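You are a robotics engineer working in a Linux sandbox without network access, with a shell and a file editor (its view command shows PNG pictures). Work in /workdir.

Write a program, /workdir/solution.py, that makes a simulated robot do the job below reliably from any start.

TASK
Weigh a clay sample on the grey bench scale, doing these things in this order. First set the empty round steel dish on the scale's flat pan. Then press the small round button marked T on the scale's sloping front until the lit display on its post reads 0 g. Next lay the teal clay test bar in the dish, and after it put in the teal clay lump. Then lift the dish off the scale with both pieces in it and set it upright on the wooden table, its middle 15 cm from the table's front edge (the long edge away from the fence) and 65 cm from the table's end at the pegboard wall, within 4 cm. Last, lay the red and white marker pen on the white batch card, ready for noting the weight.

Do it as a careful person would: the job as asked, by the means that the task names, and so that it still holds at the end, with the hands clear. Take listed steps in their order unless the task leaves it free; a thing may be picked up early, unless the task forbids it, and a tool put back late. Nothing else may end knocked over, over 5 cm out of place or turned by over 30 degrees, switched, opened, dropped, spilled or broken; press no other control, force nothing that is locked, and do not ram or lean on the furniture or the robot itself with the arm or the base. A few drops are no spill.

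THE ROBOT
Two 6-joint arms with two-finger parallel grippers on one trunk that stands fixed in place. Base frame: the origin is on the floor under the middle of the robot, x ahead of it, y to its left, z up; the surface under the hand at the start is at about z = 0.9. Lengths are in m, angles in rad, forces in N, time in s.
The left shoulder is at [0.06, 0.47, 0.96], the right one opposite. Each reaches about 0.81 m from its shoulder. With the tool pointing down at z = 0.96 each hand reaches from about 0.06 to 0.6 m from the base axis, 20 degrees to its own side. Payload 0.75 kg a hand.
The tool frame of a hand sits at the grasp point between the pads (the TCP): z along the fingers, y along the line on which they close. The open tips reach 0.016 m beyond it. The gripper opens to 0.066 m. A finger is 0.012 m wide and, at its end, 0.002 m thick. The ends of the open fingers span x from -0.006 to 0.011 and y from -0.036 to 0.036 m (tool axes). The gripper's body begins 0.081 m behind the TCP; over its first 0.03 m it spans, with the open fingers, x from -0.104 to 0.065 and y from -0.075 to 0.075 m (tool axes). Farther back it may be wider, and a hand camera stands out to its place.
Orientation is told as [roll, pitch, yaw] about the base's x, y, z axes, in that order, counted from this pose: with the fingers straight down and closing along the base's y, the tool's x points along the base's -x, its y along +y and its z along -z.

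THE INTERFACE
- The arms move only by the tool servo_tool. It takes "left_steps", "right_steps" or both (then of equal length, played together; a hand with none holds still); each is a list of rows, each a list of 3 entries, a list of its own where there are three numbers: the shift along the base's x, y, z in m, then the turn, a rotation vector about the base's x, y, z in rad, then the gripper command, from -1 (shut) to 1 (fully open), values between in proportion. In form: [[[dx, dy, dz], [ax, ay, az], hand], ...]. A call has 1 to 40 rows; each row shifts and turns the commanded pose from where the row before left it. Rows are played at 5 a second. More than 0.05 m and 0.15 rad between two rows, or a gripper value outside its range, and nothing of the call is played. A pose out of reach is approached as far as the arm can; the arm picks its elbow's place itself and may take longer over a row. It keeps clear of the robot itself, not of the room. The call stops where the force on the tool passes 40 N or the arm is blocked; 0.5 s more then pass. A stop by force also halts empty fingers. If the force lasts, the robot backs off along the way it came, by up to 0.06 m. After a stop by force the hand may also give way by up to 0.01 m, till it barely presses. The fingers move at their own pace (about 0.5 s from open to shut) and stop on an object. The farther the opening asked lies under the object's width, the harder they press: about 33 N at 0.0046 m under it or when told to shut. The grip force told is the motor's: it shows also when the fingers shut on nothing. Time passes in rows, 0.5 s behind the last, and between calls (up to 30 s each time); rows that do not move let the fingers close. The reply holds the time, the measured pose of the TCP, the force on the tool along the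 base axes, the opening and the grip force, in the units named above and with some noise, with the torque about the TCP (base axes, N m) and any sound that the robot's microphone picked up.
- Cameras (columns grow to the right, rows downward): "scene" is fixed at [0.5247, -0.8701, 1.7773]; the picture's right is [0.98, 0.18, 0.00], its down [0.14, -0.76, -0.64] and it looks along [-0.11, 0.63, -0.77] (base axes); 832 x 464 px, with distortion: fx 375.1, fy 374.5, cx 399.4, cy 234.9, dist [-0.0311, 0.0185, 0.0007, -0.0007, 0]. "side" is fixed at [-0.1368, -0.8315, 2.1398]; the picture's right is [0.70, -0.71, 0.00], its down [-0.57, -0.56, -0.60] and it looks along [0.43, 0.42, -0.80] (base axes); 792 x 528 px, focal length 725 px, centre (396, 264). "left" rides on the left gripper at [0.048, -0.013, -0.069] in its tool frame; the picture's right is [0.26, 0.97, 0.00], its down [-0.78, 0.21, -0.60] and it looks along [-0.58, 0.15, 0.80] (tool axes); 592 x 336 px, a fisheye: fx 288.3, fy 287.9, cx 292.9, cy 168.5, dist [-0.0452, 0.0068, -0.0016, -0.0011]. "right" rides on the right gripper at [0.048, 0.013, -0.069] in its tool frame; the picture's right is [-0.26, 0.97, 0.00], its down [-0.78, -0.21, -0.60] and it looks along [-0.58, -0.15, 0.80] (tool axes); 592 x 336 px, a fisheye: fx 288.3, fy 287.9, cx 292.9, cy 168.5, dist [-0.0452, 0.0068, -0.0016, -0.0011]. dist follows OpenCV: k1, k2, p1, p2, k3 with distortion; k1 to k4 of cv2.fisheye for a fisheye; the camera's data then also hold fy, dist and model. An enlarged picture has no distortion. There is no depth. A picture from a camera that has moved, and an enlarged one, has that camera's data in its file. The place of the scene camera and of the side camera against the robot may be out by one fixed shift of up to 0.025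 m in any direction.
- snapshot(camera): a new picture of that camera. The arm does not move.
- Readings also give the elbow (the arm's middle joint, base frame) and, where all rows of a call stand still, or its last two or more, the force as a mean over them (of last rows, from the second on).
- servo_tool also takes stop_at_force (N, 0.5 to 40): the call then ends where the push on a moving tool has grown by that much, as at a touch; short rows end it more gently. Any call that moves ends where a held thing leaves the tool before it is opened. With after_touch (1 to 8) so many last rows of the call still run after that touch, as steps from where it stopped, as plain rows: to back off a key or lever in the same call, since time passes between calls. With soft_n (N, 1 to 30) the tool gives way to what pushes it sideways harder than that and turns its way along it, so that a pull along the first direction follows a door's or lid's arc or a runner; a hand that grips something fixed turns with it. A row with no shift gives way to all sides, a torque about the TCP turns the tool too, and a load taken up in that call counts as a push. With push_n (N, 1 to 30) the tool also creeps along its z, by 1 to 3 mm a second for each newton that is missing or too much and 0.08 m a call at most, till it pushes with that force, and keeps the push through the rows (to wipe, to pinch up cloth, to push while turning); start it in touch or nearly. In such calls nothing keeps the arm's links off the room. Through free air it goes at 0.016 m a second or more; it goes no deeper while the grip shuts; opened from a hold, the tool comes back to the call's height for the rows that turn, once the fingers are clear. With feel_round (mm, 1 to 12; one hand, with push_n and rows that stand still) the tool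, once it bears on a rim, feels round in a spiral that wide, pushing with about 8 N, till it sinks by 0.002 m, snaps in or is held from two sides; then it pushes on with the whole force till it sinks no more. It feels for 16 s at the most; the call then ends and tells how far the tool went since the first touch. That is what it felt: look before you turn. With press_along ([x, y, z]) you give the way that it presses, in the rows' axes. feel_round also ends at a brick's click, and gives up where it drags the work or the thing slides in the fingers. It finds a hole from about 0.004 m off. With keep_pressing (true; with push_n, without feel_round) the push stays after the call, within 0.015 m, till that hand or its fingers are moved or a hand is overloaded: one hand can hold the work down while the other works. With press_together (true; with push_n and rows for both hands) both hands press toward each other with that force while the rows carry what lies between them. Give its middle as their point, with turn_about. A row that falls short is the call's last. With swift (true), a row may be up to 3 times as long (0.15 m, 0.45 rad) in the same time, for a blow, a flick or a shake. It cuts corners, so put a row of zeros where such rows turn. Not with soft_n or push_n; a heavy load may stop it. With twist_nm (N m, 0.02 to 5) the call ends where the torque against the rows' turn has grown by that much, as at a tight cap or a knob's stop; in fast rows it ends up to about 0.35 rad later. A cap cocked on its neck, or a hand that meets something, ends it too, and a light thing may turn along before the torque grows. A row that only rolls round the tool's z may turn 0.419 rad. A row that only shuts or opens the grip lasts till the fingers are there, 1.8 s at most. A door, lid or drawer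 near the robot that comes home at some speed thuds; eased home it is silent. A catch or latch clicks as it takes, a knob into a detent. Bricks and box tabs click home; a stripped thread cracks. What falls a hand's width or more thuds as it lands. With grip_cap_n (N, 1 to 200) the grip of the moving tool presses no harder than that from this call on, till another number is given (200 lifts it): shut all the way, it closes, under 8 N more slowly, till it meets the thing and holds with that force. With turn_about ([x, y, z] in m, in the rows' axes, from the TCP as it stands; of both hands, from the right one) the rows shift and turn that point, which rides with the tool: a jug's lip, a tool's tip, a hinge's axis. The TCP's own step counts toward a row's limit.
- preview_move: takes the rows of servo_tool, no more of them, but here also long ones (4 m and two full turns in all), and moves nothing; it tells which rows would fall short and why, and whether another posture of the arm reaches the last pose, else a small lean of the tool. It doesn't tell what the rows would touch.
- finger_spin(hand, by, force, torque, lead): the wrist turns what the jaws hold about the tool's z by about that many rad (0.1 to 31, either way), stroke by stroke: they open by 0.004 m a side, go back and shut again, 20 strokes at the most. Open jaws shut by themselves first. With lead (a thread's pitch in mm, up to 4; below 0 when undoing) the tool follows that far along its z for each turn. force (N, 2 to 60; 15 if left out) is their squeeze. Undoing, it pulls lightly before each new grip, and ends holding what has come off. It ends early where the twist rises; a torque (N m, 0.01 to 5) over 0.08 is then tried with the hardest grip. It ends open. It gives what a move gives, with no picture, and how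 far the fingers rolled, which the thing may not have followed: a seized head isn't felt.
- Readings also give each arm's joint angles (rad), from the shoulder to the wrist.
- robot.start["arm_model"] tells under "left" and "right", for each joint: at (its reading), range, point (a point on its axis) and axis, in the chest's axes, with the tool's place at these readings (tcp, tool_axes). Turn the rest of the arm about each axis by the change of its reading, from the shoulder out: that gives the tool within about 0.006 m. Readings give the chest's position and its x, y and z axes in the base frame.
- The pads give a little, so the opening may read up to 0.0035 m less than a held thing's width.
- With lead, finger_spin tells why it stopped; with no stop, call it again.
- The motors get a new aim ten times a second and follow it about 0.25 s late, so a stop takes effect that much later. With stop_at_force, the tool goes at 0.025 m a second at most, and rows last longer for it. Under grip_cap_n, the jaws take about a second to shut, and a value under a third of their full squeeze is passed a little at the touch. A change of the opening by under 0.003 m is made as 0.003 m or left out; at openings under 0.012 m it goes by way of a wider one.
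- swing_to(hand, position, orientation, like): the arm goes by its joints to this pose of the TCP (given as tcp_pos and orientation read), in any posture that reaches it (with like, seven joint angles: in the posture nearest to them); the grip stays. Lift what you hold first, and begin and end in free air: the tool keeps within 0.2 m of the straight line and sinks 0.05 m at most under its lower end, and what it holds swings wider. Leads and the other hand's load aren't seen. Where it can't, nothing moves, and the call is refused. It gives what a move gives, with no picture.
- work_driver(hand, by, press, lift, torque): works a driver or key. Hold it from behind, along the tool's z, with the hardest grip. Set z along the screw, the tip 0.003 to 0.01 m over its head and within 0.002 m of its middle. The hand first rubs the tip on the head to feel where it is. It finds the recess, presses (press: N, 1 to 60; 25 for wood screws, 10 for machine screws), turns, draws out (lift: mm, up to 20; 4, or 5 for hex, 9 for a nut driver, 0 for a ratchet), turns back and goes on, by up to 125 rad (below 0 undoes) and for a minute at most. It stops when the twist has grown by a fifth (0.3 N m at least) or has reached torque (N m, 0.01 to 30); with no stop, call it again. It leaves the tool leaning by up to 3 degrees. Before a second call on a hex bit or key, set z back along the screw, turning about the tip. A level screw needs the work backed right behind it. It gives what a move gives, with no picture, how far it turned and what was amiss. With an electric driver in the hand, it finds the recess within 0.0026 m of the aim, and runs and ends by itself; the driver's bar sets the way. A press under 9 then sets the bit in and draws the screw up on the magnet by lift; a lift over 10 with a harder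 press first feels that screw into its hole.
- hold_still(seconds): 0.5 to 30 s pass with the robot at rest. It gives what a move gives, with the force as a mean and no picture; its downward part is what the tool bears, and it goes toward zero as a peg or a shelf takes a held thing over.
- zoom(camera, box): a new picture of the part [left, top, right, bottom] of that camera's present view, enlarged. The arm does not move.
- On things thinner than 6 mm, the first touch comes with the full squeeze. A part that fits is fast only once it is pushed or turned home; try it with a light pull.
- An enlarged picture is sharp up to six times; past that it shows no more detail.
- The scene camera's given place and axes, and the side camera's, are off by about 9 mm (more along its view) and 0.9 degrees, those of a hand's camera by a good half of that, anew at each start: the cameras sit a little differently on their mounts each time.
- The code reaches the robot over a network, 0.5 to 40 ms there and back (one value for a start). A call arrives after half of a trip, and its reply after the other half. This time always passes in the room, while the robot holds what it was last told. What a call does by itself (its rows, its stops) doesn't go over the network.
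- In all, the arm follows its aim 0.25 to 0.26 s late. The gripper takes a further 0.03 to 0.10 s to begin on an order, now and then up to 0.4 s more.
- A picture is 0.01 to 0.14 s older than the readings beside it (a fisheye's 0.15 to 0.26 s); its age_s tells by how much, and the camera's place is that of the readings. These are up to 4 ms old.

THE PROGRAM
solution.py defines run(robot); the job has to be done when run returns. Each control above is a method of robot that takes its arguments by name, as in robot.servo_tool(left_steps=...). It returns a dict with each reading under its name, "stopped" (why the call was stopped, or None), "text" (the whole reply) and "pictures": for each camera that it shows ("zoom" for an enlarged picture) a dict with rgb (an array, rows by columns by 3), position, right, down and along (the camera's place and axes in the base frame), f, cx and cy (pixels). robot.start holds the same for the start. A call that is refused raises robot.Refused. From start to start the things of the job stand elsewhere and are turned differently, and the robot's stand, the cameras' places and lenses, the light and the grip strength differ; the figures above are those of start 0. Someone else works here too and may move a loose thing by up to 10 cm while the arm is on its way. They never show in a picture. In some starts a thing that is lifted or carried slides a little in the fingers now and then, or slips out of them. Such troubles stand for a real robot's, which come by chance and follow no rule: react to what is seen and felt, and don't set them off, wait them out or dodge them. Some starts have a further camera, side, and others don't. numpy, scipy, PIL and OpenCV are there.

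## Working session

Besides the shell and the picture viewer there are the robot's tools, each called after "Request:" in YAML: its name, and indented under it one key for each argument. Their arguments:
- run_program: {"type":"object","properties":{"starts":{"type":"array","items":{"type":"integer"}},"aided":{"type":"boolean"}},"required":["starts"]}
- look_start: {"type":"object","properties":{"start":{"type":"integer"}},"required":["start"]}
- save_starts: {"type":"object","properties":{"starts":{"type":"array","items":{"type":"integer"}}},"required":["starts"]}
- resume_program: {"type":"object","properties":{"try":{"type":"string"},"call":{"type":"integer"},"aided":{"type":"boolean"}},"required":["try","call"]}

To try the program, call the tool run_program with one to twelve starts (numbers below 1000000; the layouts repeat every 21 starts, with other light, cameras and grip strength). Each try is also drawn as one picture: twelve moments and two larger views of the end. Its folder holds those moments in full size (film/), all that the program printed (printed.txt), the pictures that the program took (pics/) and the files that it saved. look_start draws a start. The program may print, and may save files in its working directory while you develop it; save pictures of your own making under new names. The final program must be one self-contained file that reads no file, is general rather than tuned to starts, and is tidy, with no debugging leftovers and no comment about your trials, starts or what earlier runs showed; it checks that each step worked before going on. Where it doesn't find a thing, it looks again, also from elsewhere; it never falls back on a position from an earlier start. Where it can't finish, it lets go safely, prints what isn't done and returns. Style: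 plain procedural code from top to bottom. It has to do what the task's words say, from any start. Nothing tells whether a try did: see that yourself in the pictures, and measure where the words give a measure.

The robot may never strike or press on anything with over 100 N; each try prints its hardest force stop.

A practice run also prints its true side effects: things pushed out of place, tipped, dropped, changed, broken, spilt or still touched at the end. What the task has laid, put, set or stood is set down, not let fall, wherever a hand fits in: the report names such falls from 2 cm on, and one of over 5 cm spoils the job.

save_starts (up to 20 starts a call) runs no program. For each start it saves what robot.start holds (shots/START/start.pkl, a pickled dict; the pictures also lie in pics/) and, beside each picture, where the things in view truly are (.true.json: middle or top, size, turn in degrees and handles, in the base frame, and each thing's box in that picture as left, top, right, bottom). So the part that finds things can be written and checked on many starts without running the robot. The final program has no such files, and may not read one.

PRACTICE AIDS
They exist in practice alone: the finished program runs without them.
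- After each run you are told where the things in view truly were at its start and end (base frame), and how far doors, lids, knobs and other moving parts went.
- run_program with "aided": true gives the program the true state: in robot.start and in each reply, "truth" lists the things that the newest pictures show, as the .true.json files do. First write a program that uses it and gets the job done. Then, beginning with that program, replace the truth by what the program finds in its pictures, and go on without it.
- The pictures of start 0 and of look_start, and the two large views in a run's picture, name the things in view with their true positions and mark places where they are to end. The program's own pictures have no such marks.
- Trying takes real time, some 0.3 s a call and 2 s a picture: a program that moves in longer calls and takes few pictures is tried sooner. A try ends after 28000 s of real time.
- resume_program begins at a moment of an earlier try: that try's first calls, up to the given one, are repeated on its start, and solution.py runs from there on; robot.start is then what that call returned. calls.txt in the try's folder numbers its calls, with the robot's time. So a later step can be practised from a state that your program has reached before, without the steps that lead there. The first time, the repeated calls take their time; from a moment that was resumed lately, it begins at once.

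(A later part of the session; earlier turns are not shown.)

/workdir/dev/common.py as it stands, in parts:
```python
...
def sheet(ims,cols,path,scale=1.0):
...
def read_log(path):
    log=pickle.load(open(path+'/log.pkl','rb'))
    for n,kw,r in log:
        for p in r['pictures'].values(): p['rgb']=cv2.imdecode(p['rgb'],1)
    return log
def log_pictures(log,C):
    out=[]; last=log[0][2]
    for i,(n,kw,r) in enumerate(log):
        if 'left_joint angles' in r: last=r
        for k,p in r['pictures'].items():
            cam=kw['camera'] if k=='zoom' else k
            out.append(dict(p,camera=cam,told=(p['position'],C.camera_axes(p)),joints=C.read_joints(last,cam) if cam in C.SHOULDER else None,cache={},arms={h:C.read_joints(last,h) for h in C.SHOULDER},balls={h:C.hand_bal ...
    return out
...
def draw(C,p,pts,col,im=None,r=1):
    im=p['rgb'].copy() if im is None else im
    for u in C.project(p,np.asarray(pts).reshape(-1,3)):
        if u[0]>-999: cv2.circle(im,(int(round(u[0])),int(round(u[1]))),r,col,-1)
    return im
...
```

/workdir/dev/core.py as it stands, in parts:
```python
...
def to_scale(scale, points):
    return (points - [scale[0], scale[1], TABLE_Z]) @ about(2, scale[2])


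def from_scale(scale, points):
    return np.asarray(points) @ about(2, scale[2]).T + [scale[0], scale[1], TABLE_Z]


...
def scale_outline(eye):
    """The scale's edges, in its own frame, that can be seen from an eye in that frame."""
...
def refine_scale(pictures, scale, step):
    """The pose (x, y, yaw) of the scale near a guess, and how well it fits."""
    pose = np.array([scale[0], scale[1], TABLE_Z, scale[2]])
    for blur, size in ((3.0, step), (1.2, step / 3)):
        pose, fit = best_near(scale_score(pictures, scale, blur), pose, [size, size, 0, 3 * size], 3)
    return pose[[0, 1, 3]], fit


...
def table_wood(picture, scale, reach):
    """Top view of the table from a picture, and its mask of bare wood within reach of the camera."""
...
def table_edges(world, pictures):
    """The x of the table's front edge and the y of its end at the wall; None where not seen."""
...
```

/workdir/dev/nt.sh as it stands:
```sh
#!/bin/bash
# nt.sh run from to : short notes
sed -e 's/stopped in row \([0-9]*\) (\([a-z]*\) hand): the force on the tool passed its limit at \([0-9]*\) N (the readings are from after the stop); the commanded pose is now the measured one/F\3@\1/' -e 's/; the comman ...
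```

Request:
run_program:
  starts: [218,221,222,223,225,226,228,229,230,215,217,214]
  aided: true

```text
start 218: the program ran to its end; ended at 495 s after 234 calls; force stops 0; side effects: none; picture: runs/022_start218/film.png
truly, at the start (base frame, m): steel parts dish middle [0.546, 0.269, 0.921], turned -113.0 degrees; bench scale pan top [0.51, -0.066, 1.005], turned -90.0 degrees; bench scale tare button middle [0.346, -0.126, 0.964], slid to -0.0 (shut 0.0, open 0.002); clay test bar middle [0.52, -0.296, 0.912], turned -90.0 degrees; clay lump middle [0.458, -0.293, 0.909], turned -26.0 degrees; side table top [0.585, 0.18, 0.9], turned -90.0 degrees; marker pen middle [0.559, -0.429, 0.909], turned -87.0 degrees; batch card middle [0.676, -0.337, 0.901], turned 73.0 degrees; bench scale middle [0.49, -0.066, 1.11], turned -90.0 degrees
truly, at the end (base frame, m): steel parts dish middle [0.369, 0.333, 0.921], turned -73.0 degrees; bench scale pan top [0.51, -0.066, 1.005], turned -90.0 degrees; bench scale tare button middle [0.346, -0.126, 0.964], slid to -0.0 (shut 0.0, open 0.002); clay test bar middle [0.374, 0.342, 0.926], turned -33.0 degrees; clay lump middle [0.367, 0.302, 0.923], turned -101.0 degrees; side table top [0.585, 0.18, 0.9], turned -90.0 degrees; marker pen middle [0.678, -0.336, 0.911], turned -122.0 degrees; batch card middle [0.675, -0.337, 0.901], turned 73.0 degrees
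truly, parts that move: bench scale tare button slides from 0 (shut) to 2 (open) mm: -0 at the start, -0 to 2 on the way, -0 at the end
The job is done.

start 221: the program ran to its end; ended at 544 s after 263 calls; force stops 0; side effects: none; picture: runs/022_start221/film.png
truly, at the start (base frame, m): steel parts dish middle [0.64, 0.155, 0.921], turned 30.0 degrees; bench scale pan top [0.56, -0.124, 1.005], turned -90.0 degrees; bench scale tare button middle [0.396, -0.184, 0.964], slid to -0.0 (shut 0.0, open 0.002); clay test bar middle [0.561, -0.367, 0.912], turned 158.0 degrees; clay lump middle [0.334, -0.329, 0.909], turned 32.0 degrees; marker pen middle [0.69, -0.429, 0.909], turned -101.0 degrees; batch card middle [0.819, -0.416, 0.901], turned 122.0 degrees; bench scale middle [0.54, -0.124, 1.11], turned -90.0 degrees
truly, at the end (base frame, m): steel parts dish middle [0.42, 0.234, 0.921], turned 45.0 degrees; bench scale pan top [0.56, -0.124, 1.005], turned -90.0 degrees; bench scale tare button middle [0.396, -0.184, 0.964], slid to -0.0 (shut 0.0, open 0.002); clay test bar middle [0.412, 0.237, 0.926], turned -124.0 degrees; clay lump middle [0.436, 0.199, 0.923], turned 103.0 degrees; side table top [0.635, 0.08, 0.9], turned -90.0 degrees; marker pen middle [0.804, -0.407, 0.912], turned -178.0 degrees; batch card middle [0.82, -0.416, 0.901], turned 122.0 degrees
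truly, parts that move: bench scale tare button slides from 0 (shut) to 2 (open) mm: -0 at the start, -0 to 2 on the way, -0 at the end
The job is done.

start 222: the program ran to its end; ended at 7 s after 6 calls; force stops 0; side effects: none; picture: runs/022_start222/film.png
truly, at the start (base frame, m): steel parts dish middle [0.547, 0.346, 0.921], turned -88.0 degrees; bench scale pan top [0.51, 0.028, 1.005], turned -90.0 degrees; bench scale tare button middle [0.346, -0.032, 0.964], slid to -0.0 (shut 0.0, open 0.002); clay test bar middle [0.392, -0.215, 0.912], turned 52.0 degrees; clay lump middle [0.413, -0.328, 0.909], turned -159.0 degrees; marker pen middle [0.549, -0.365, 0.909], turned -159.0 degrees; batch card middle [0.778, -0.209, 0.901], turned 113.0 degrees; bench scale middle [0.49, 0.028, 1.11], turned -90.0 degrees
truly, at the end (base frame, m): steel parts dish middle [0.547, 0.346, 0.921], turned -88.0 degrees; bench scale pan top [0.51, 0.028, 1.005], turned -90.0 degrees; bench scale tare button middle [0.346, -0.032, 0.964], slid to -0.0 (shut 0.0, open 0.002); clay test bar middle [0.392, -0.215, 0.912], turned 52.0 degrees; clay lump middle [0.413, -0.328, 0.909], turned -159.0 degrees; marker pen middle [0.549, -0.365, 0.909], turned -159.0 degrees; batch card middle [0.778, -0.209, 0.901], turned 113.0 degrees; bench scale middle [0.49, 0.028, 1.11], turned -90.0 degrees
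truly, parts that move: bench scale tare button slides from 0 (shut) to 2 (open) mm: -0 at the start, -0 to -0 on the way, -0 at the end
Not done: set the dish on the pan; set the display to 0 g; lay the bar in the dish; put the lump in the dish; set the dish on the table; lay the pen on the card.

start 223: the program ran to its end; ended at 8 s after 6 calls; force stops 0; side effects: none; picture: runs/022_start223/film.png
truly, at the start (base frame, m): steel parts dish middle [0.676, 0.277, 0.921], turned 148.0 degrees; bench scale pan top [0.555, -0.01, 1.005], turned -90.0 degrees; bench scale tare button middle [0.391, -0.07, 0.964], slid to -0.0 (shut 0.0, open 0.002); clay test bar middle [0.564, -0.27, 0.912], turned 36.0 degrees; clay lump middle [0.438, -0.275, 0.909], turned 16.0 degrees; side table top [0.585, 0.13, 0.9], turned -90.0 degrees; marker pen middle [0.597, -0.44, 0.909], turned -26.0 degrees; batch card middle [0.772, -0.267, 0.901], turned 68.0 degrees; bench scale middle [0.535, -0.01, 1.11], turned -90.0 degrees
truly, at the end (base frame, m): steel parts dish middle [0.676, 0.277, 0.921], turned 148.0 degrees; bench scale pan top [0.555, -0.01, 1.005], turned -90.0 degrees; bench scale tare button middle [0.391, -0.07, 0.964], slid to -0.0 (shut 0.0, open 0.002); clay test bar middle [0.564, -0.27, 0.912], turned 36.0 degrees; clay lump middle [0.438, -0.275, 0.909], turned 16.0 degrees; side table top [0.585, 0.13, 0.9], turned -90.0 degrees; marker pen middle [0.597, -0.44, 0.909], turned -26.0 degrees; batch card middle [0.772, -0.267, 0.901], turned 68.0 degrees; bench scale middle [0.535, -0.01, 1.11], turned -90.0 degrees
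truly, parts that move: bench scale tare button slides from 0 (shut) to 2 (open) mm: -0 at the start, -0 to -0 on the way, -0 at the end
Not done: set the dish on the pan; set the display to 0 g; lay the bar in the dish; put the lump in the dish; set the dish on the table; lay the pen on the card.

start 225: the program ran to its end; ended at 229 s after 105 calls; force stops 0; side effects: none; picture: runs/022_start225/film.png
truly, at the start (base frame, m): steel parts dish middle [0.469, 0.446, 0.921], turned 38.0 degrees; bench scale pan top [0.449, 0.04, 1.005], turned -90.0 degrees; bench scale tare button middle [0.285, -0.02, 0.964], slid to -0.0 (shut 0.0, open 0.002); clay test bar middle [0.464, -0.236, 0.912], turned -15.0 degrees; clay lump middle [0.316, -0.195, 0.909], turned 100.0 degrees; side table top [0.585, 0.18, 0.9], turned -90.0 degrees; marker pen middle [0.395, -0.381, 0.909], turned -49.0 degrees; batch card middle [0.653, -0.226, 0.901], turned 21.0 degrees; bench scale middle [0.429, 0.04, 1.11], turned -90.0 degrees
truly, at the end (base frame, m): steel parts dish middle [0.431, 0.059, 1.026], turned -7.0 degrees; bench scale pan top [0.449, 0.04, 1.005], turned -90.0 degrees; bench scale tare button middle [0.285, -0.02, 0.964], slid to -0.0 (shut 0.0, open 0.002); clay test bar middle [0.464, -0.236, 0.912], turned -15.0 degrees; clay lump middle [0.316, -0.195, 0.909], turned 100.0 degrees; side table top [0.585, 0.18, 0.9], turned -90.0 degrees; marker pen middle [0.395, -0.381, 0.909], turned -49.0 degrees; batch card middle [0.653, -0.226, 0.901], turned 21.0 degrees
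truly, parts that move: bench scale tare button slides from 0 (shut) to 2 (open) mm: -0 at the start, -0 to -0 on the way, -0 at the end
Not done: set the display to 0 g; lay the bar in the dish; put the lump in the dish; set the dish on the table; lay the pen on the card.

start 226: the program ran to its end; ended at 8 s after 6 calls; force stops 0; side effects: none; picture: runs/022_start226/film.png
truly, at the start (base frame, m): steel parts dish middle [0.761, 0.229, 0.921], turned 98.0 degrees; bench scale pan top [0.61, -0.041, 1.005], turned -90.0 degrees; bench scale tare button middle [0.446, -0.101, 0.964], slid to -0.0 (shut 0.0, open 0.002); clay test bar middle [0.641, -0.386, 0.912], turned -163.0 degrees; clay lump middle [0.428, -0.275, 0.909], turned 13.0 degrees; side table top [0.685, 0.13, 0.9], turned -90.0 degrees; marker pen middle [0.528, -0.473, 0.909], turned -77.0 degrees; batch card middle [0.795, -0.373, 0.901], turned -174.0 degrees; bench scale middle [0.59, -0.041, 1.11], turned -90.0 degrees
truly, at the end (base frame, m): steel parts dish middle [0.761, 0.229, 0.921], turned 98.0 degrees; bench scale pan top [0.61, -0.041, 1.005], turned -90.0 degrees; bench scale tare button middle [0.446, -0.101, 0.964], slid to -0.0 (shut 0.0, open 0.002); clay test bar middle [0.641, -0.386, 0.912], turned -163.0 degrees; clay lump middle [0.428, -0.275, 0.909], turned 13.0 degrees; side table top [0.685, 0.13, 0.9], turned -90.0 degrees; marker pen middle [0.528, -0.473, 0.909], turned -77.0 degrees; batch card middle [0.795, -0.373, 0.901], turned -174.0 degrees; bench scale middle [0.59, -0.041, 1.11], turned -90.0 degrees
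truly, parts that move: bench scale tare button slides from 0 (shut) to 2 (open) mm: -0 at the start, -0 to -0 on the way, -0 at the end
Not done: set the dish on the pan; set the display to 0 g; lay the bar in the dish; put the lump in the dish; set the dish on the table; lay the pen on the card.

start 228: the program ran to its end; ended at 585 s after 281 calls; force stops 0; side effects: none; picture: runs/022_start228/film.png
truly, at the start (base frame, m): steel parts dish middle [0.729, 0.332, 0.921], turned -103.0 degrees; bench scale pan top [0.584, -0.01, 1.005], turned -90.0 degrees; bench scale tare button middle [0.42, -0.07, 0.964], slid to -0.0 (shut 0.0, open 0.002); clay test bar middle [0.576, -0.234, 0.912], turned -124.0 degrees; clay lump middle [0.481, -0.242, 0.909], turned -54.0 degrees; marker pen middle [0.473, -0.388, 0.909], turned -116.0 degrees; batch card middle [0.756, -0.345, 0.901], turned -86.0 degrees; bench scale middle [0.564, -0.01, 1.11], turned -90.0 degrees
truly, at the end (base frame, m): steel parts dish middle [0.368, 0.284, 0.921], turned 171.0 degrees; bench scale pan top [0.584, -0.01, 1.005], turned -90.0 degrees; bench scale tare button middle [0.42, -0.07, 0.964], slid to -0.0 (shut 0.0, open 0.002); clay test bar middle [0.372, 0.285, 0.926], turned -166.0 degrees; clay lump middle [0.37, 0.324, 0.923], turned -84.0 degrees; side table top [0.585, 0.13, 0.9], turned -90.0 degrees; marker pen middle [0.753, -0.346, 0.911], turned -159.0 degrees; batch card middle [0.749, -0.346, 0.901], turned -86.0 degrees
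truly, parts that move: bench scale tare button slides from 0 (shut) to 2 (open) mm: -0 at the start, -0 to 2 on the way, -0 at the end
The job is done.

start 229: the program ran to its end; ended at 499 s after 236 calls; force stops 0; side effects: none; picture: runs/022_start229/film.png
truly, at the start (base frame, m): steel parts dish middle [0.591, 0.177, 0.921], turned 178.0 degrees; bench scale pan top [0.56, -0.149, 1.005], turned -90.0 degrees; bench scale tare button middle [0.396, -0.209, 0.964], slid to -0.0 (shut 0.0, open 0.002); clay test bar middle [0.515, -0.38, 0.912], turned 48.0 degrees; clay lump middle [0.339, -0.397, 0.909], turned 135.0 degrees; side table top [0.635, 0.18, 0.9], turned -90.0 degrees; marker pen middle [0.439, -0.529, 0.909], turned 129.0 degrees; batch card middle [0.709, -0.526, 0.901], turned 132.0 degrees; bench scale middle [0.54, -0.149, 1.11], turned -90.0 degrees
truly, at the end (base frame, m): steel parts dish middle [0.424, 0.346, 0.921], turned -133.0 degrees; bench scale pan top [0.56, -0.149, 1.005], turned -90.0 degrees; bench scale tare button middle [0.396, -0.209, 0.964], slid to -0.0 (shut 0.0, open 0.002); clay test bar middle [0.413, 0.345, 0.926], turned 94.0 degrees; clay lump middle [0.454, 0.33, 0.923], turned 138.0 degrees; side table top [0.635, 0.18, 0.9], turned -90.0 degrees; marker pen middle [0.712, -0.522, 0.911], turned 148.0 degrees; batch card middle [0.708, -0.525, 0.901], turned 133.0 degrees
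truly, parts that move: bench scale tare button slides from 0 (shut) to 2 (open) mm: -0 at the start, -0 to 2 on the way, -0 at the end
The job is done.

start 230: the program ran to its end; ended at 594 s after 274 calls; force stops 0; side effects: none; picture: runs/022_start230/film.png
truly, at the start (base frame, m): steel parts dish middle [0.682, 0.055, 0.921], turned -85.0 degrees; bench scale pan top [0.56, -0.275, 1.005], turned -90.0 degrees; bench scale tare button middle [0.396, -0.335, 0.964], slid to -0.0 (shut 0.0, open 0.002); clay test bar middle [0.557, -0.575, 0.912], turned 76.0 degrees; clay lump middle [0.427, -0.569, 0.909], turned 4.0 degrees; side table top [0.635, -0.02, 0.9], turned -90.0 degrees; marker pen middle [0.484, -0.692, 0.909], turned 154.0 degrees; batch card middle [0.68, -0.651, 0.901], turned -138.0 degrees; bench scale middle [0.54, -0.275, 1.11], turned -90.0 degrees
truly, at the end (base frame, m): steel parts dish middle [0.421, 0.138, 0.921], turned -52.0 degrees; bench scale pan top [0.56, -0.275, 1.005], turned -90.0 degrees; bench scale tare button middle [0.396, -0.335, 0.964], slid to -0.0 (shut 0.0, open 0.002); clay test bar middle [0.433, 0.147, 0.926], turned 120.0 degrees; clay lump middle [0.4, 0.117, 0.923], turned -144.0 degrees; side table top [0.635, -0.02, 0.9], turned -90.0 degrees; marker pen middle [0.681, -0.649, 0.911], turned 177.0 degrees; batch card middle [0.678, -0.65, 0.901], turned -138.0 degrees; bench scale middle [0.54, -0.275, 1.11], turned -90.0 degrees
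truly, parts that move: bench scale tare button slides from 0 (shut) to 2 (open) mm: -0 at the start, -0 to 2 on the way, -0 at the end
The job is done.

start 215: the program ran to its end; ended at 629 s after 309 calls; force stops 0; side effects: none; picture: runs/022_start215/film.png
truly, at the start (base frame, m): steel parts dish middle [0.656, 0.178, 0.921], turned 170.0 degrees; bench scale pan top [0.591, -0.16, 1.005], turned -90.0 degrees; bench scale tare button middle [0.427, -0.22, 0.964], slid to -0.0 (shut 0.0, open 0.002); clay test bar middle [0.642, -0.423, 0.912], turned -165.0 degrees; clay lump middle [0.471, -0.379, 0.909], turned 170.0 degrees; marker pen middle [0.644, -0.518, 0.909], turned -150.0 degrees; batch card middle [0.796, -0.438, 0.901], turned -90.0 degrees; bench scale middle [0.571, -0.16, 1.11], turned -90.0 degrees
truly, at the end (base frame, m): steel parts dish middle [0.426, 0.135, 0.921], turned -134.0 degrees; bench scale pan top [0.591, -0.16, 1.005], turned -90.0 degrees; bench scale tare button middle [0.427, -0.22, 0.964], slid to -0.0 (shut 0.0, open 0.002); clay test bar middle [0.432, 0.14, 0.926], turned -55.0 degrees; clay lump middle [0.411, 0.105, 0.923], turned 78.0 degrees; marker pen middle [0.781, -0.439, 0.911], turned -167.0 degrees; batch card middle [0.789, -0.439, 0.901], turned -90.0 degrees
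truly, parts that move: bench scale tare button slides from 0 (shut) to 2 (open) mm: -0 at the start, -0 to 2 on the way, -0 at the end
The job is done.

start 217: the program ran to its end; ended at 601 s after 279 calls; force stops 0; side effects: none; picture: runs/022_start217/film.png
truly, at the start (base frame, m): steel parts dish middle [0.744, 0.254, 0.921], turned -81.0 degrees; bench scale pan top [0.614, -0.01, 1.005], turned -90.0 degrees; bench scale tare button middle [0.45, -0.07, 0.964], slid to -0.0 (shut 0.0, open 0.002); clay test bar middle [0.585, -0.237, 0.912], turned -107.0 degrees; clay lump middle [0.487, -0.372, 0.909], turned 180.0 degrees; marker pen middle [0.587, -0.465, 0.909], turned 1.0 degrees; batch card middle [0.771, -0.359, 0.901], turned 140.0 degrees; bench scale middle [0.594, -0.01, 1.11], turned -90.0 degrees
truly, at the end (base frame, m): steel parts dish middle [0.369, 0.287, 0.921], turned -4.0 degrees; bench scale pan top [0.614, -0.01, 1.005], turned -90.0 degrees; bench scale tare button middle [0.45, -0.07, 0.964], slid to -0.0 (shut 0.0, open 0.002); clay test bar middle [0.369, 0.285, 0.926], turned -74.0 degrees; clay lump middle [0.332, 0.273, 0.923], turned 32.0 degrees; marker pen middle [0.757, -0.353, 0.911], turned 4.0 degrees; batch card middle [0.764, -0.363, 0.901], turned 140.0 degrees
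truly, parts that move: bench scale tare button slides from 0 (shut) to 2 (open) mm: -0 at the start, -0 to 2 on the way, -0 at the end
The job is done.

start 214: the program ran to its end; ended at 704 s after 356 calls; force stops 0; side effects: none; picture: runs/022_start214/film.png
truly, at the start (base frame, m): steel parts dish middle [0.734, 0.309, 0.921], turned 155.0 degrees; bench scale pan top [0.671, -0.06, 1.005], turned -90.0 degrees; bench scale tare button middle [0.507, -0.12, 0.964], slid to -0.0 (shut 0.0, open 0.002); clay test bar middle [0.668, -0.298, 0.912], turned 164.0 degrees; clay lump middle [0.525, -0.34, 0.909], turned 64.0 degrees; marker pen middle [0.59, -0.515, 0.909], turned 19.0 degrees; batch card middle [0.806, -0.381, 0.901], turned 27.0 degrees
truly, at the end (base frame, m): steel parts dish middle [0.415, 0.236, 0.921], turned 161.0 degrees; bench scale pan top [0.671, -0.06, 1.005], turned -90.0 degrees; bench scale tare button middle [0.507, -0.12, 0.964], slid to -0.0 (shut 0.0, open 0.002); clay test bar middle [0.401, 0.245, 0.926], turned -119.0 degrees; clay lump middle [0.44, 0.213, 0.923], turned 73.0 degrees; marker pen middle [0.783, -0.379, 0.911], turned 12.0 degrees; batch card middle [0.799, -0.381, 0.901], turned 27.0 degrees
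truly, parts that move: bench scale tare button slides from 0 (shut) to 2 (open) mm: -0 at the start, -0 to 2 on the way, -0 at the end
The job is done.
```

```bash
cd /workdir/dev; export OMP_NUM_THREADS=1; for s in 222 223 226; do cat ../runs/022_start$s/notes.txt; ls ../runs/022_start$s/pics | head -8 | tr '\n' ' '; done; ./nt.sh 022_start225 0 200 | cut -c1-170; cat parts/22_edges.py parts/25_scale.py
```

```text
  2    5s first_look (from 0) (False, array([ 0.4973, -0.0065, -0.0144]))
  4   10s first_look (from 2) (False, array([ 0.4973, -0.0065, -0.0144]))
  6   16s first_look (from 4) (False, array([ 0.4973, -0.0065, -0.0144]))
  6   16s look_round describe failed KeyError('end')
000_left.json 000_left.png 000_right.json 000_right.png 000_scene.json 000_scene.png 000_side.json 000_side.png   2   11s first_look (from 0) (False, array([ 0.562 , -0.0334,  0.001 ]))
  4   19s first_look (from 2) (False, array([ 0.562 , -0.0334,  0.    ]))
  6   27s first_look (from 4) (False, array([ 0.562 , -0.0334,  0.    ]))
  6   27s look_round describe failed KeyError('end')
000_left.json 000_left.png 000_right.json 000_right.png 000_scene.json 000_scene.png 000_side.json 000_side.png   2    5s first_look (from 0) (False, array([ 0.6049, -0.0626,  0.0122]))
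  4   11s first_look (from 2) (False, array([ 0.6049, -0.0626,  0.0122]))
  6   17s first_look (from 4) (False, array([ 0.6059, -0.0626,  0.0125]))
  6   17s look_round describe failed KeyError('end')
000_left.json 000_left.png 000_right.json 000_right.png 000_scene.json 000_scene.png 000_side.json 000_side.png 2  first_look (from 0) (True, array([ 0.4581, 0.1076, -0.017 ]))
51  find (from 51) dish [0.4808 0.4407 0.9 ] err mm [11.8 -5.3]
51  find (from 51) bar [ 0.4769 -0.2409 0.9125 2.889 ] err mm [12.9 -4.9] yaw 1
51  find (from 51) lump [ 0.3267 -0.1995 0.909 2.042 ] err mm [10.7 -4.5] yaw 17
51  find (from 51) pen [ 0.4055 -0.386 0.909 5.4126] err mm [10.5 -5. ] yaw -1
51  find (from 51) card [ 0.6635 -0.2323 0.901 0.3572] err mm [10.5 -6.3] yaw -1
51  look_round (from 0) scale [0.4593 0.1273 0.001 ] front 0.23000000000000015 end 0.9840000000000014 clutter [[ 0.736 -0.418 0.0586 0.085 ]
54  find (from 54) dish [0.4819 0.4411 0.9 ] err mm [12.9 -4.9]
54  choose_move (from 54) dish left tilt 19 roll 0 tcp [0.003 0.0698 0.0316] stretch 0.332/0.507 from [0.4819 0.4411 0.9 1.309 0. ] to [0.4393 0.0523 
60  find (from 60) dish [0.4789 0.4488 0.9 ] err mm [9.9 2.8]
65  set_fingers (from 64) 0.000 -> 0.0040 force 21.1
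76  set_down (from 69) True z over -0.0058
83  find (from 83) dish [0.4413 0.0546 1.005 ] err mm [10.3 -4.4]
88  find_button (from 88) None
91  display_reads_zero (from 91) False
94  find_button (from 94) None
97  display_reads_zero (from 97) False
101  find_button (from 101) None
104  display_reads_zero (from 104) False
def edge_field(picture, blur):
    """The edges of a picture as vectors of at most unit length, at twice their normal's angle."""
    key = ("edges", blur)
    if key not in picture["cache"]:
        level = cv2.GaussianBlur(np.log(picture["rgb"].astype(np.float32) + 20), (0, 0), 0.9)
        gy, gx = np.gradient(level, axis=(0, 1))
        field = np.dstack([(gx * gx - gy * gy).mean(-1), (2 * gx * gy).mean(-1)])
        field /= np.linalg.norm(field, axis=-1, keepdims=True) + 0.03 ** 2
        picture["cache"][key] = cv2.GaussianBlur(field, (0, 0), blur)
    return picture["cache"][key]


def edge_fit(picture, points, tangents, blur):
    """How well each point of an outline lies on an edge that runs its way (-1 to 1)."""
    pixels = project(picture, points)
    dx, dy = np.moveaxis(unit(project(picture, points + 1e-3 * tangents) - pixels), -1, 0)
    field = sample(edge_field(picture, blur), pixels)
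    return field[..., 0] * (dy * dy - dx * dx) - field[..., 1] * 2 * dx * dy


def outline(lines, spacing):
    """Evenly spaced points and their tangents along polylines."""
    points, tangents = [], []
    for line in lines:
        for a, b in zip(np.array(line[:-1], float), np.array(line[1:], float)):
            count = max(int(np.linalg.norm(b - a) / spacing), 2)
            points += list(a + (np.arange(count)[:, None] + 0.5) / count * (b - a))
            tangents += [unit(b - a)] * count
    return np.array(points), np.array(tangents)


def rectangle(x0, x1, y0, y1, z):
    return [(x0, y0, z), (x1, y0, z), (x1, y1, z), (x0, y1, z), (x0, y0, z)]


def box_lines(low, high):
    bottom, top = [rectangle(low[0], high[0], low[1], high[1], z) for z in (low[2], high[2])]
    return [bottom, top] + list(zip(bottom[:4], top[:4]))


def posed(poses, points):
    """Points of a thing's own frame for many poses (x, y, z, yaw) of that thing."""
    return poses[..., None, :3] + points @ np.swapaxes(about(2, poses[..., 3]), -1, -2)


def pose_grid(*ranges):
    return np.stack(np.meshgrid(*ranges, indexing="ij"), -1).reshape(-1, len(ranges))


def best_near(score, pose, steps, rounds):
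    """Climbs to the best score of many poses at once, on ever finer grids round a pose."""
    for _ in range(rounds):
        poses = pose + pose_grid(*[np.arange(-2, 3) * step if step else [0.0] for step in steps])
        scores = score(poses)
        pose, steps = poses[scores.argmax()], np.array(steps) * 0.6
    return pose, scores.max()


def to_scale(scale, points):
    return (points - [scale[0], scale[1], TABLE_Z]) @ about(2, scale[2])


def from_scale(scale, points):
    return np.asarray(points) @ about(2, scale[2]).T + [scale[0], scale[1], TABLE_Z]


def hidden_by_scale(eye, points, scale, margin):
    """Which points the scale, grown by a margin, hides from the eye."""
    eye = to_scale(scale, eye).astype(np.float32)
    inverse = 1 / (to_scale(scale, points).astype(np.float32) - eye + np.float32(1e-9))
    hidden = np.zeros(points.shape[:-1], bool)
    for low, high in SCALE_BOXES:
        enter, leave = np.float32(0), np.float32(1)
        for k in range(3):
            a, b = [inverse[..., k] * np.float32(side - eye[k]) for side in (low[k] - margin, high[k] + margin)]
            enter, leave = np.maximum(enter, np.minimum(a, b)), np.minimum(leave, np.maximum(a, b))
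        hidden |= enter < leave
    return hidden



def scale_outline(eye):
    """The scale's edges, in its own frame, that can be seen from an eye in that frame."""
    lines = [rectangle(-0.114, 0.114, -0.159, 0.159, 0.101), rectangle(-0.2, 0.13, -0.151, 0.151, 0.012),
             [(-0.2, -0.151, 0.035), (-0.2, 0.151, 0.035)]]
    lines += [[(-0.2, y, 0.035), (-0.122, y, 0.08)] for y in (-0.151, 0.151)]
    lines += box_lines((0.126, -0.088, 0.324), (0.159, 0.088, 0.415))
    aside = 0.013 * np.cross(UP, unit((eye - [0.143, 0, 0]) * [1, 1, 0]))
    lines += [[np.array([0.143, 0, z]) + side * aside for z in (0.11, 0.3)] for side in (-1, 1)]
    points, tangents = outline(lines, 0.02)
    origin = (0, 0, 0)
    seen = ~hidden_by_scale(from_scale(origin, eye), from_scale(origin, points), origin, -0.012)
    return points[seen], tangents[seen]


def scale_score(pictures, scale, blur):
    """A function that scores poses of the scale near a given one."""
    outlines = [scale_outline(to_scale(scale, p["position"])) for p in pictures]

    def score(poses):
        return np.mean([edge_fit(p, posed(poses, points), posed(poses * [0, 0, 0, 1], tangents), blur).mean(-1)
                        for p, (points, tangents) in zip(pictures, outlines)], 0)
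    return score


def refine_scale(pictures, scale, step):
    """The pose (x, y, yaw) of the scale near a guess, and how well it fits."""
    pose = np.array([scale[0], scale[1], TABLE_Z, scale[2]])
    for blur, size in ((3.0, step), (1.2, step / 3)):
        pose, fit = best_near(scale_score(pictures, scale, blur), pose, [size, size, 0, 3 * size], 3)
    return pose[[0, 1, 3]], fit


def search_scale(picture):
    """The best pose of the scale anywhere on the table in one picture, and how well it fits."""
    blur = max(0.006 * picture["f"] / np.linalg.norm(picture["position"] - [0.55, 0, 1.0]), 1.5)
    found = []
    for y in np.arange(-0.6, 0.6, 0.2):
        score = scale_score([picture], (0.6, y + 0.1, 0), blur)
        poses = pose_grid(np.arange(0.33, 0.85, 0.0125), np.arange(y, y + 0.2, 0.0125), [TABLE_Z],
                          np.radians(np.arange(-24, 25, 8)))
        scores = score(poses)
        found += [(scores[k], poses[k, [0, 1, 3]]) for k in np.argsort(-scores)[:3]]
    found.sort(key=lambda f: -f[0])
    return max((refine_scale([picture], scale, 0.008) for _, scale in found[:5]), key=lambda f: f[1])
```

```bash
cd /workdir/dev; cat parts/30_cal.py
```

```text
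# ---------------------------------------------------------------- calibration on the wood's grain
# Each hand picture is matched to the grain that the fixed cameras see. One fit then gives the
# true places of the fixed cameras, the zero offsets of the joints and the hand cameras' mounts.

MAP_LOW, MAP_STEP = np.array([0.1, -1.1]), 0.002
TABLE_MAP = plane_grid(MAP_LOW, (1.1, 1.1), MAP_STEP, TABLE_Z)
GRAIN_BANDS = [(2.0, 10.0), (0.9, 5.0)]
CALIBRATION = {"scene": slice(0, 6), "side": slice(6, 12), "left": slice(12, 24), "right": slice(24, 36)}
FIXED_SPREAD = [0.015] * 3 + [0.012] * 3
ARM_SPREAD = [0.012] * 3 + [0.035] * 3 + [0.0007] * 3 + [0.006] * 3
FINGER_TIP = np.array([0.003, 0.0, 0.016])
CALIBRATION_SPREAD = np.array(FIXED_SPREAD * 2 + ARM_SPREAD * 2)


def corrected(picture, calibration):
    """The picture with its camera where the calibration says that it truly was."""
    name, (position, axes) = picture["camera"], picture["told"]
    c = calibration[CALIBRATION[name]]
    if name in SHOULDER:
        tcp, tool, _ = arm_pose(name, np.stack([picture["joints"], picture["joints"] + c[:6]]))
        from_tip = tool[0].T @ (position - tcp[0]) + c[6:9] - FINGER_TIP
        position = tcp[1] + tool[1] @ (FINGER_TIP + turn(c[9:]) @ from_tip)
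        return placed(picture, position, tool[1] @ turn(c[9:]) @ tool[0].T @ axes)
    return placed(picture, position + c[:3], turn(c[3:]) @ axes)


def mount_shift(pictures):
    """How far a hand camera sits from its told place, by the outline of the open fingers in its pictures."""
    tcp, tool, _ = arm_pose(pictures[0]["camera"], pictures[0]["joints"])
    position, axes = pictures[0]["told"]
    camera = placed(pictures[0], tool.T @ (position - tcp), tool.T @ axes)
    level = np.log(np.percentile([p["rgb"].mean(-1) for p in pictures], 70, 0) + 20).astype(np.float32)
    near = np.sign(camera["position"][1]) * OPEN / 2
    points, tangents = outline([[(back, y, -0.02), (-0.0011, y, 0.016), (0.0085, y, 0.016), (front, y, -0.02)]
                                for y, back, front in ((near, -0.0051, 0.0227), (-near, -0.0089, 0.0205))], 0.002)
    outward = np.cross(tangents, [0, 1, 0])

    def contrast(shifts, gap):
        outside, inside = [sample(level, project(camera, points + side * gap * outward - shifts[:, None]))
                           for side in (1, -1)]
        return np.tanh(outside - inside).mean(-1)

    shifts = pose_grid(*[np.arange(-0.016, 0.0161, 0.002)] * 3)
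    shift = shifts[contrast(shifts, 0.003).argmax()]
    for gap in (0.002, 0.0012, 0.0006):
        shift, _ = best_near(lambda s: contrast(s, gap), shift, [gap] * 3, 4)
    return shift


def wood_colour(view, region):
    """Chroma and brightness of the wood: the commonest warm colour in a region of a top view."""
    colour, level = chroma(view[region]), view[region].mean(-1)
    warm = (level > 60) & (colour[:, 0] > 0.15)
    if warm.sum() < 500:
        return None
    warm &= colour[:, 0] > np.percentile(colour[warm, 0], 75) - 0.12
    return np.median(colour[warm], 0), np.median(level[warm])


def wood_mask(view, wood):
    """Bare table in a top view, knots and cracks included."""
    off = np.abs(chroma(cv2.GaussianBlur(view, (0, 0), 1.0)) - wood[0])
    mask = (off[..., 0] < 0.14) & (off[..., 1] < 0.09) & (view.mean(-1) > 0.45 * wood[1])
    return shrunk(grown(shrunk(mask, 3), 17), 21)


def grain(view, mask, band):
    """Band-passed brightness of even contrast, zero outside the mask."""
    weight = mask.astype(np.float32)

    def smooth(values, sigma):
        return cv2.GaussianBlur(values * weight, (0, 0), sigma) / (cv2.GaussianBlur(weight, (0, 0), sigma) + 1e-4)

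    level = np.log(view.mean(-1) + 6)
    detail = smooth(level, band[0]) - smooth(level, band[1])
    return detail / np.sqrt(smooth(detail * detail, 12) + 1e-4) * weight


def table_wood(picture, scale, reach):
    """Top view of the table from a picture, and its mask of bare wood within reach of the camera."""
    view = top_view(picture, TABLE_MAP)
    near = np.linalg.norm(TABLE_MAP[..., :2] - picture["position"][:2], axis=-1) < reach
    near &= (view.max(-1) > 0) & ~hidden_by_scale(picture["position"], TABLE_MAP, scale, 0.02)
    wood = wood_colour(view, near & (np.abs(TABLE_MAP[..., 0] - 0.6) < 0.3) & (np.abs(TABLE_MAP[..., 1]) < 0.7))
    picture["cache"]["wood"] = wood
    return view, near & (wood_mask(view, wood) if wood else False)


def grain_map(picture, scale):
    """Per band: grain, its slopes along x and y, and where it is valid."""
    view, mask = table_wood(picture, scale, 3.0)
    layers = [grain(view, mask, band) for band in GRAIN_BANDS]
    return [np.dstack([g, *np.gradient(g, MAP_STEP), shrunk(mask, 3)]).astype(np.float32) for g in layers]


def grain_rays(picture, scale):
    """Rays from a hand camera to bare wood, and the grain (per band) that each one sees."""
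    view, mask = table_wood(picture, scale, min(0.5, 3 * (picture["position"][2] - TABLE_Z)))
    if mask.sum() < 3000:
        return None
    cells = tuple(np.random.default_rng(0).permutation(np.argwhere(mask))[:9000].T)
    return TABLE_MAP[cells] - picture["position"], [grain(view, mask, band)[cells] for band in GRAIN_BANDS]


def on_map(layer, points):
    return sample(layer, ((points[..., :2] - MAP_LOW) / MAP_STEP)[..., ::-1])


def slide_onto_grain(origin, rays, seen, layer, change, rounds):
    """Improves a camera's shift and turn so that its grain fits the map; gives the correlation too."""
    prior = np.array([0.025] * 3 + [0.06] * 3) ** -2.0
    for _ in range(rounds):
        points = hit_plane(origin + change[:3], rays @ turn(change[3:]).T, TABLE_Z)
        arms = points - origin - change[:3]
        mapped = on_map(layer, points)
        valid = mapped[:, 3] > 0.99
        if valid.mean() < 0.25:
            return change, 0.0, valid
        error = seen - mapped[:, 0]
        slope = np.c_[mapped[:, 1:3], -(mapped[:, 1:3] * arms[:, :2]).sum(1) / arms[:, 2]]
        jacobian = np.c_[slope, np.cross(arms, slope)]
        weighted = jacobian.T * (valid * 300 / len(rays) / (1 + (error / 0.7) ** 2))
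        change = change + np.linalg.solve(weighted @ jacobian + np.diag(prior), 1.5 * weighted @ error - prior * change)
    a, b = seen[valid], mapped[valid, 0]
    return change, a @ b / np.sqrt((a @ a) * (b @ b) + 1e-9), valid


def match_grain(picture, rays, seen, fixed, layers, wide):
    """Pairs of rays, from a hand picture and a fixed one, that meet on the table; or None."""
    origin = picture["position"]
    guesses = [np.zeros(6)]
    if wide:
        angles = np.radians(np.arange(-7.5, 7.6, 1.25))
        turns = np.stack(np.meshgrid(angles, angles, angles), -1).reshape(-1, 3)
        points = hit_plane(origin, np.swapaxes(turn(turns) @ rays[:900].T, 1, 2), TABLE_Z)
        coarse = layers[0][..., 0].copy()
        for shift in [(dx, dy, 0) for dx in (-0.02, 0, 0.02) for dy in (-0.02, 0.02)]:
            score = on_map(coarse, points + shift) @ seen[0][:900]
            guesses += [np.r_[shift, turns[k]] for k in np.argsort(-score)[:3]]
    tried = []
    for change in guesses:
        for band in (0, 1):
            change, fit, _ = slide_onto_grain(origin, rays[:2500], seen[band][:2500], layers[band], change, 8)
        tried.append((fit, change))
    change = max(tried, key=lambda t: t[0])[1]
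    change, fit, valid = slide_onto_grain(origin, rays, seen[1], layers[1], change, 20)
    if fit < 0.55:
        return None
    rays = rays[valid][:40]
    points = hit_plane(origin + change[:3], rays @ turn(change[3:]).T, TABLE_Z)
    return {"pictures": (picture, fixed), "fit": fit,
            "rays": (rays @ camera_axes(picture), (points - fixed["position"]) @ camera_axes(fixed))}


def match_misses(matches, calibration):
    """How far apart (x, y) the paired rays of each match land on the table."""
    cameras = {id(p): p for match in matches for p in match["pictures"]}
    cameras = {key: corrected(p, calibration) for key, p in cameras.items()}
    misses = []
    for match in matches:
        a, b = [hit_plane(cameras[id(p)]["position"], rays @ camera_axes(cameras[id(p)]).T, TABLE_Z)
                for p, rays in zip(match["pictures"], match["rays"])]
        misses.append((a - b)[:, :2])
    return np.array(misses)


def fit_calibration(matches, calibration, expected):
    """Robust fit of all calibration figures; also gives each match's remaining miss."""
    spread = np.array([0.003, 0.008])
    for tolerance in (0.03, 0.015, 0.008, 0.005, 0.004, 0.004):
        misses = match_misses(matches, calibration)
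        size = np.sqrt(((misses * [1, 0.5]) ** 2).sum(-1).mean(-1))
        weight = (1 / (1 + (size / tolerance) ** 2))[:, None, None] / spread
        jacobian = np.stack([((match_misses(matches, calibration + step) - misses) * weight).ravel() / 1e-5
                             for step in 1e-5 * np.eye(len(calibration))], 1)
        prior = CALIBRATION_SPREAD ** -2.0
        slope = jacobian.T @ (misses * weight).ravel() + prior * (calibration - expected)
        calibration = calibration - np.linalg.solve(jacobian.T @ jacobian + np.diag(prior), slope)
    return calibration, size


def calibrate(far_pictures, hand_pictures, scale):
    """The calibration, and how many pictures agree with it for each camera."""
    expected = np.zeros(len(CALIBRATION_SPREAD))
    for hand in {p["camera"] for p in hand_pictures}:
        expected[CALIBRATION[hand]][6:9] = mount_shift([p for p in hand_pictures if p["camera"] == hand])
    calibration = expected
    agreeing = {name: 0 for name in CALIBRATION}
    for wide in (True, False):
        fixed = [corrected(p, calibration) for p in far_pictures]
        maps = [grain_map(p, scale) for p in fixed]
        matches = []
        for picture in [corrected(p, calibration) for p in hand_pictures]:
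            seen = grain_rays(picture, scale)
            if seen:
                matches += [match_grain(picture, *seen, p, layers, wide) for p, layers in zip(fixed, maps)]
        matches = [m for m in matches if m]
        if not matches:
            return calibration, agreeing
        calibration, size = fit_calibration(matches, calibration, expected)
    for name in agreeing:
        agreeing[name] = len({id(m["pictures"][0]) for m, miss in zip(matches, size)
                              if miss < 0.006 and name in [p["camera"] for p in m["pictures"]]})
    return calibration, agreeing
```

```bash
cd /workdir/dev; export OMP_NUM_THREADS=1; cat > t64.py <<'E'
from common import *
import core as C,sys
ims=[]
for s,sc,tr in ((222,(0.4973,-0.0065,-0.0144),(0.51,0.028,0)),(223,(0.562,-0.0334,0),(0.555,-0.01,0)),(226,(0.6049,-0.0626,0.012),(0.61,-0.041,0)),(225,(0.4581,0.1076,-0.017),(0.449,0.04,0))):
    log=read_log('/workdir/runs/022_start%d'%s); p=[p for p in log_pictures(log,C) if p['call']==2][0]
    print(s,p['position'],p['along'],p['f'],p['rgb'].shape)
    pts,_=C.scale_outline(C.to_scale(sc,p['position']))
    im=draw(C,p,C.from_scale(sc,pts),(255,0,0),r=1)
    print('  fit at found',C.refine_scale([p],np.array(sc),0.008),'near truth',C.refine_scale([p],np.array(tr),0.008))
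    w=dict(scale=np.array(sc),dish=None,wood={},calibration=np.zeros(36))
    C.table_wood(p,w['scale'],3.0); w['wood']['scene']=np.r_[p['cache']['wood']]; print('  ',w['wood'],C.table_edges(w,[p]))
    ims.append(cv2.resize(im,(832,464)))
sheet(ims,2,'/workdir/view/a.png',0.95)
E
python t64.py
```

```text
222 [-0.059  0.673  1.758] [ 0.39  -0.503 -0.772] 502.5 (464, 832, 3)
  fit at found (array([ 0.497, -0.006, -0.014]), np.float64(0.6082372112386933)) near truth (array([ 0.497, -0.006, -0.016]), np.float64(0.6075009581032553))
   {'scene': array([  0.318,  -0.156, 138.13 ], dtype=float32)} [np.float64(0.19100000000000011), None]
223 [0.14  0.679 1.856] [ 0.299 -0.617 -0.728] 617.4 (464, 832, 3)
  fit at found (array([ 0.562, -0.033,  0.   ]), np.float64(0.5934141914498196)) near truth (array([ 0.562, -0.033,  0.   ]), np.float64(0.5930122773417095))
   {'scene': array([  0.311,  -0.163, 143.904], dtype=float32)} [np.float64(0.21500000000000014), None]
226 [0.399 0.764 1.619] [ 0.124 -0.792 -0.598] 597.6 (464, 832, 3)
  fit at found (array([ 0.605, -0.063,  0.011]), np.float64(0.45760407157279553)) near truth (array([ 0.606, -0.063,  0.012]), np.float64(0.4601108874607241))
   {'scene': array([  0.301,  -0.084, 155.881], dtype=float32)} [np.float64(0.3080000000000002), None]
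225 [ 0.599 -1.02   1.763] [-0.189  0.781 -0.595] 571.0 (464, 832, 3)
  fit at found (array([ 0.458,  0.107, -0.013]), np.float64(0.434246818452908)) near truth (array([ 0.457,  0.082, -0.027]), np.float64(0.3622289069180568))
   {'scene': array([  0.364,  -0.166, 135.822], dtype=float32)} [np.float64(0.21500000000000014), np.float64(1.1310000000000016)]
```

View /workdir/view/a.png

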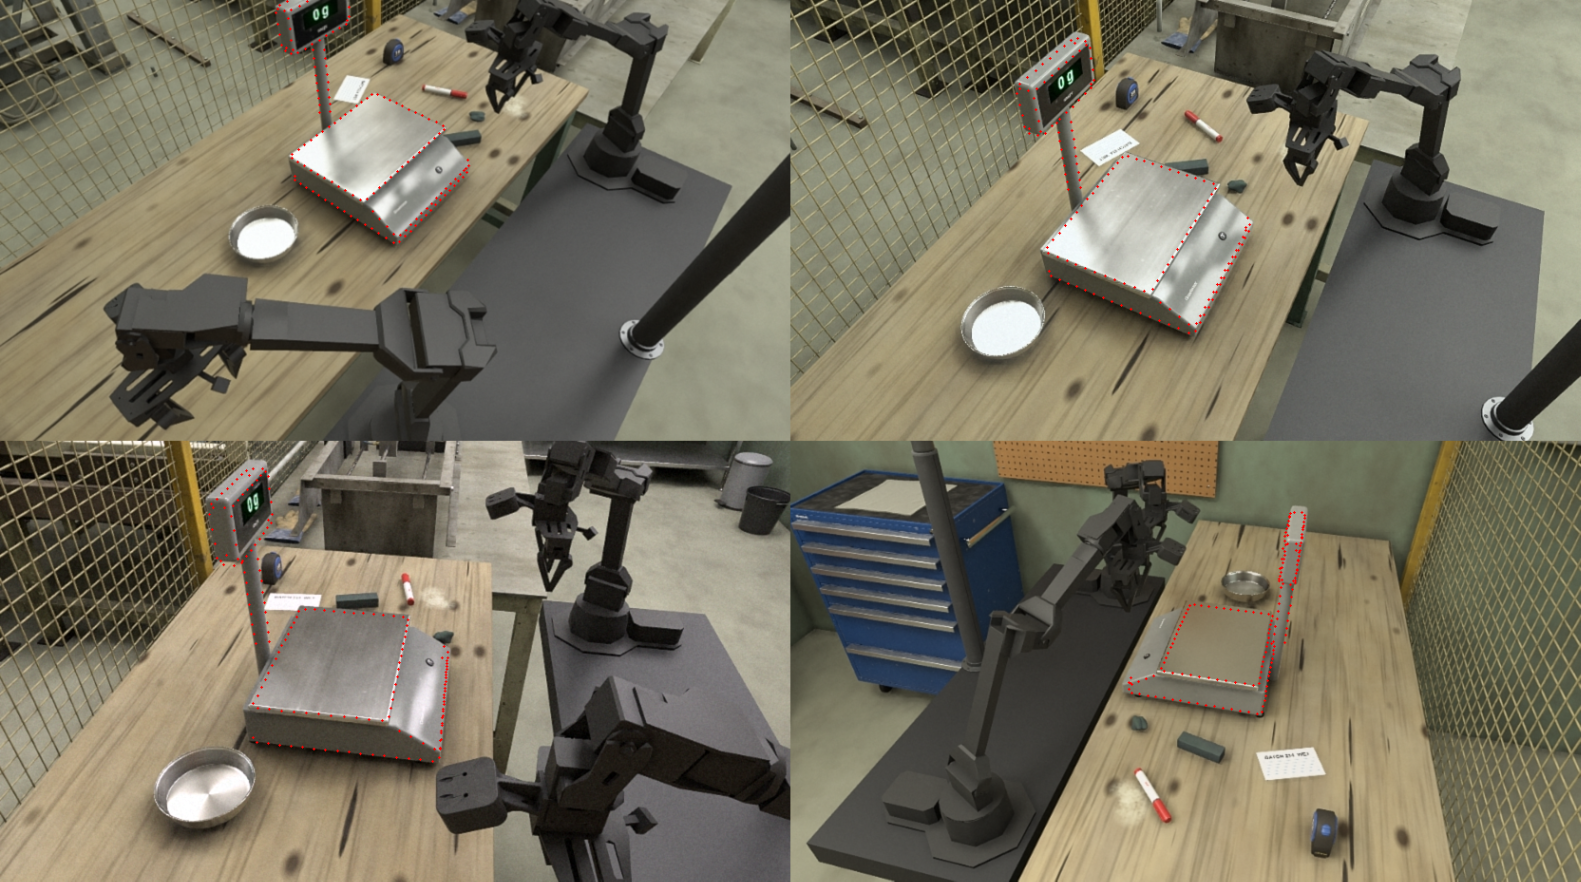

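Request:
save_starts:
  starts: [900000,900001,900002,900003,900004,900005,900006,900007,900008,900009,900010,900011,900012,900013,900014,900015,900016,900017,900018,900019]

```text
shots/900000: start.pkl, pics/000_scene.true.json, pics/000_right.true.json, pics/000_left.true.json, pics/000_side.true.json
shots/900001: start.pkl, pics/000_scene.true.json, pics/000_right.true.json, pics/000_left.true.json, pics/000_side.true.json
shots/900002: start.pkl, pics/000_scene.true.json, pics/000_right.true.json, pics/000_left.true.json, pics/000_side.true.json
shots/900003: start.pkl, pics/000_scene.true.json, pics/000_right.true.json, pics/000_left.true.json, pics/000_side.true.json
shots/900004: start.pkl, pics/000_scene.true.json, pics/000_right.true.json, pics/000_left.true.json, pics/000_side.true.json
shots/900005: start.pkl, pics/000_scene.true.json, pics/000_right.true.json, pics/000_left.true.json, pics/000_side.true.json
shots/900006: start.pkl, pics/000_scene.true.json, pics/000_right.true.json, pics/000_left.true.json, pics/000_side.true.json
shots/900007: start.pkl, pics/000_scene.true.json, pics/000_right.true.json, pics/000_left.true.json, pics/000_side.true.json
shots/900008: start.pkl, pics/000_scene.true.json, pics/000_right.true.json, pics/000_left.true.json, pics/000_side.true.json
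shots/900009: start.pkl, pics/000_scene.true.json, pics/000_right.true.json, pics/000_left.true.json, pics/000_side.true.json
shots/900010: start.pkl, pics/000_scene.true.json, pics/000_right.true.json, pics/000_left.true.json, pics/000_side.true.json
shots/900011: start.pkl, pics/000_scene.true.json, pics/000_right.true.json, pics/000_left.true.json, pics/000_side.true.json
shots/900012: start.pkl, pics/000_scene.true.json, pics/000_right.true.json, pics/000_left.true.json, pics/000_side.true.json
shots/900013: start.pkl, pics/000_scene.true.json, pics/000_right.true.json, pics/000_left.true.json, pics/000_side.true.json
shots/900014: start.pkl, pics/000_scene.true.json, pics/000_right.true.json, pics/000_left.true.json, pics/000_side.true.json
shots/900015: start.pkl, pics/000_scene.true.json, pics/000_right.true.json, pics/000_left.true.json, pics/000_side.true.json
shots/900016: start.pkl, pics/000_scene.true.json, pics/000_right.true.json, pics/000_left.true.json, pics/000_side.true.json
shots/900017: start.pkl, pics/000_scene.true.json, pics/000_right.true.json, pics/000_left.true.json, pics/000_side.true.json
shots/900018: start.pkl, pics/000_scene.true.json, pics/000_right.true.json, pics/000_left.true.json, pics/000_side.true.json
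shots/900019: start.pkl, pics/000_scene.true.json, pics/000_right.true.json, pics/000_left.true.json, pics/000_side.true.json
```

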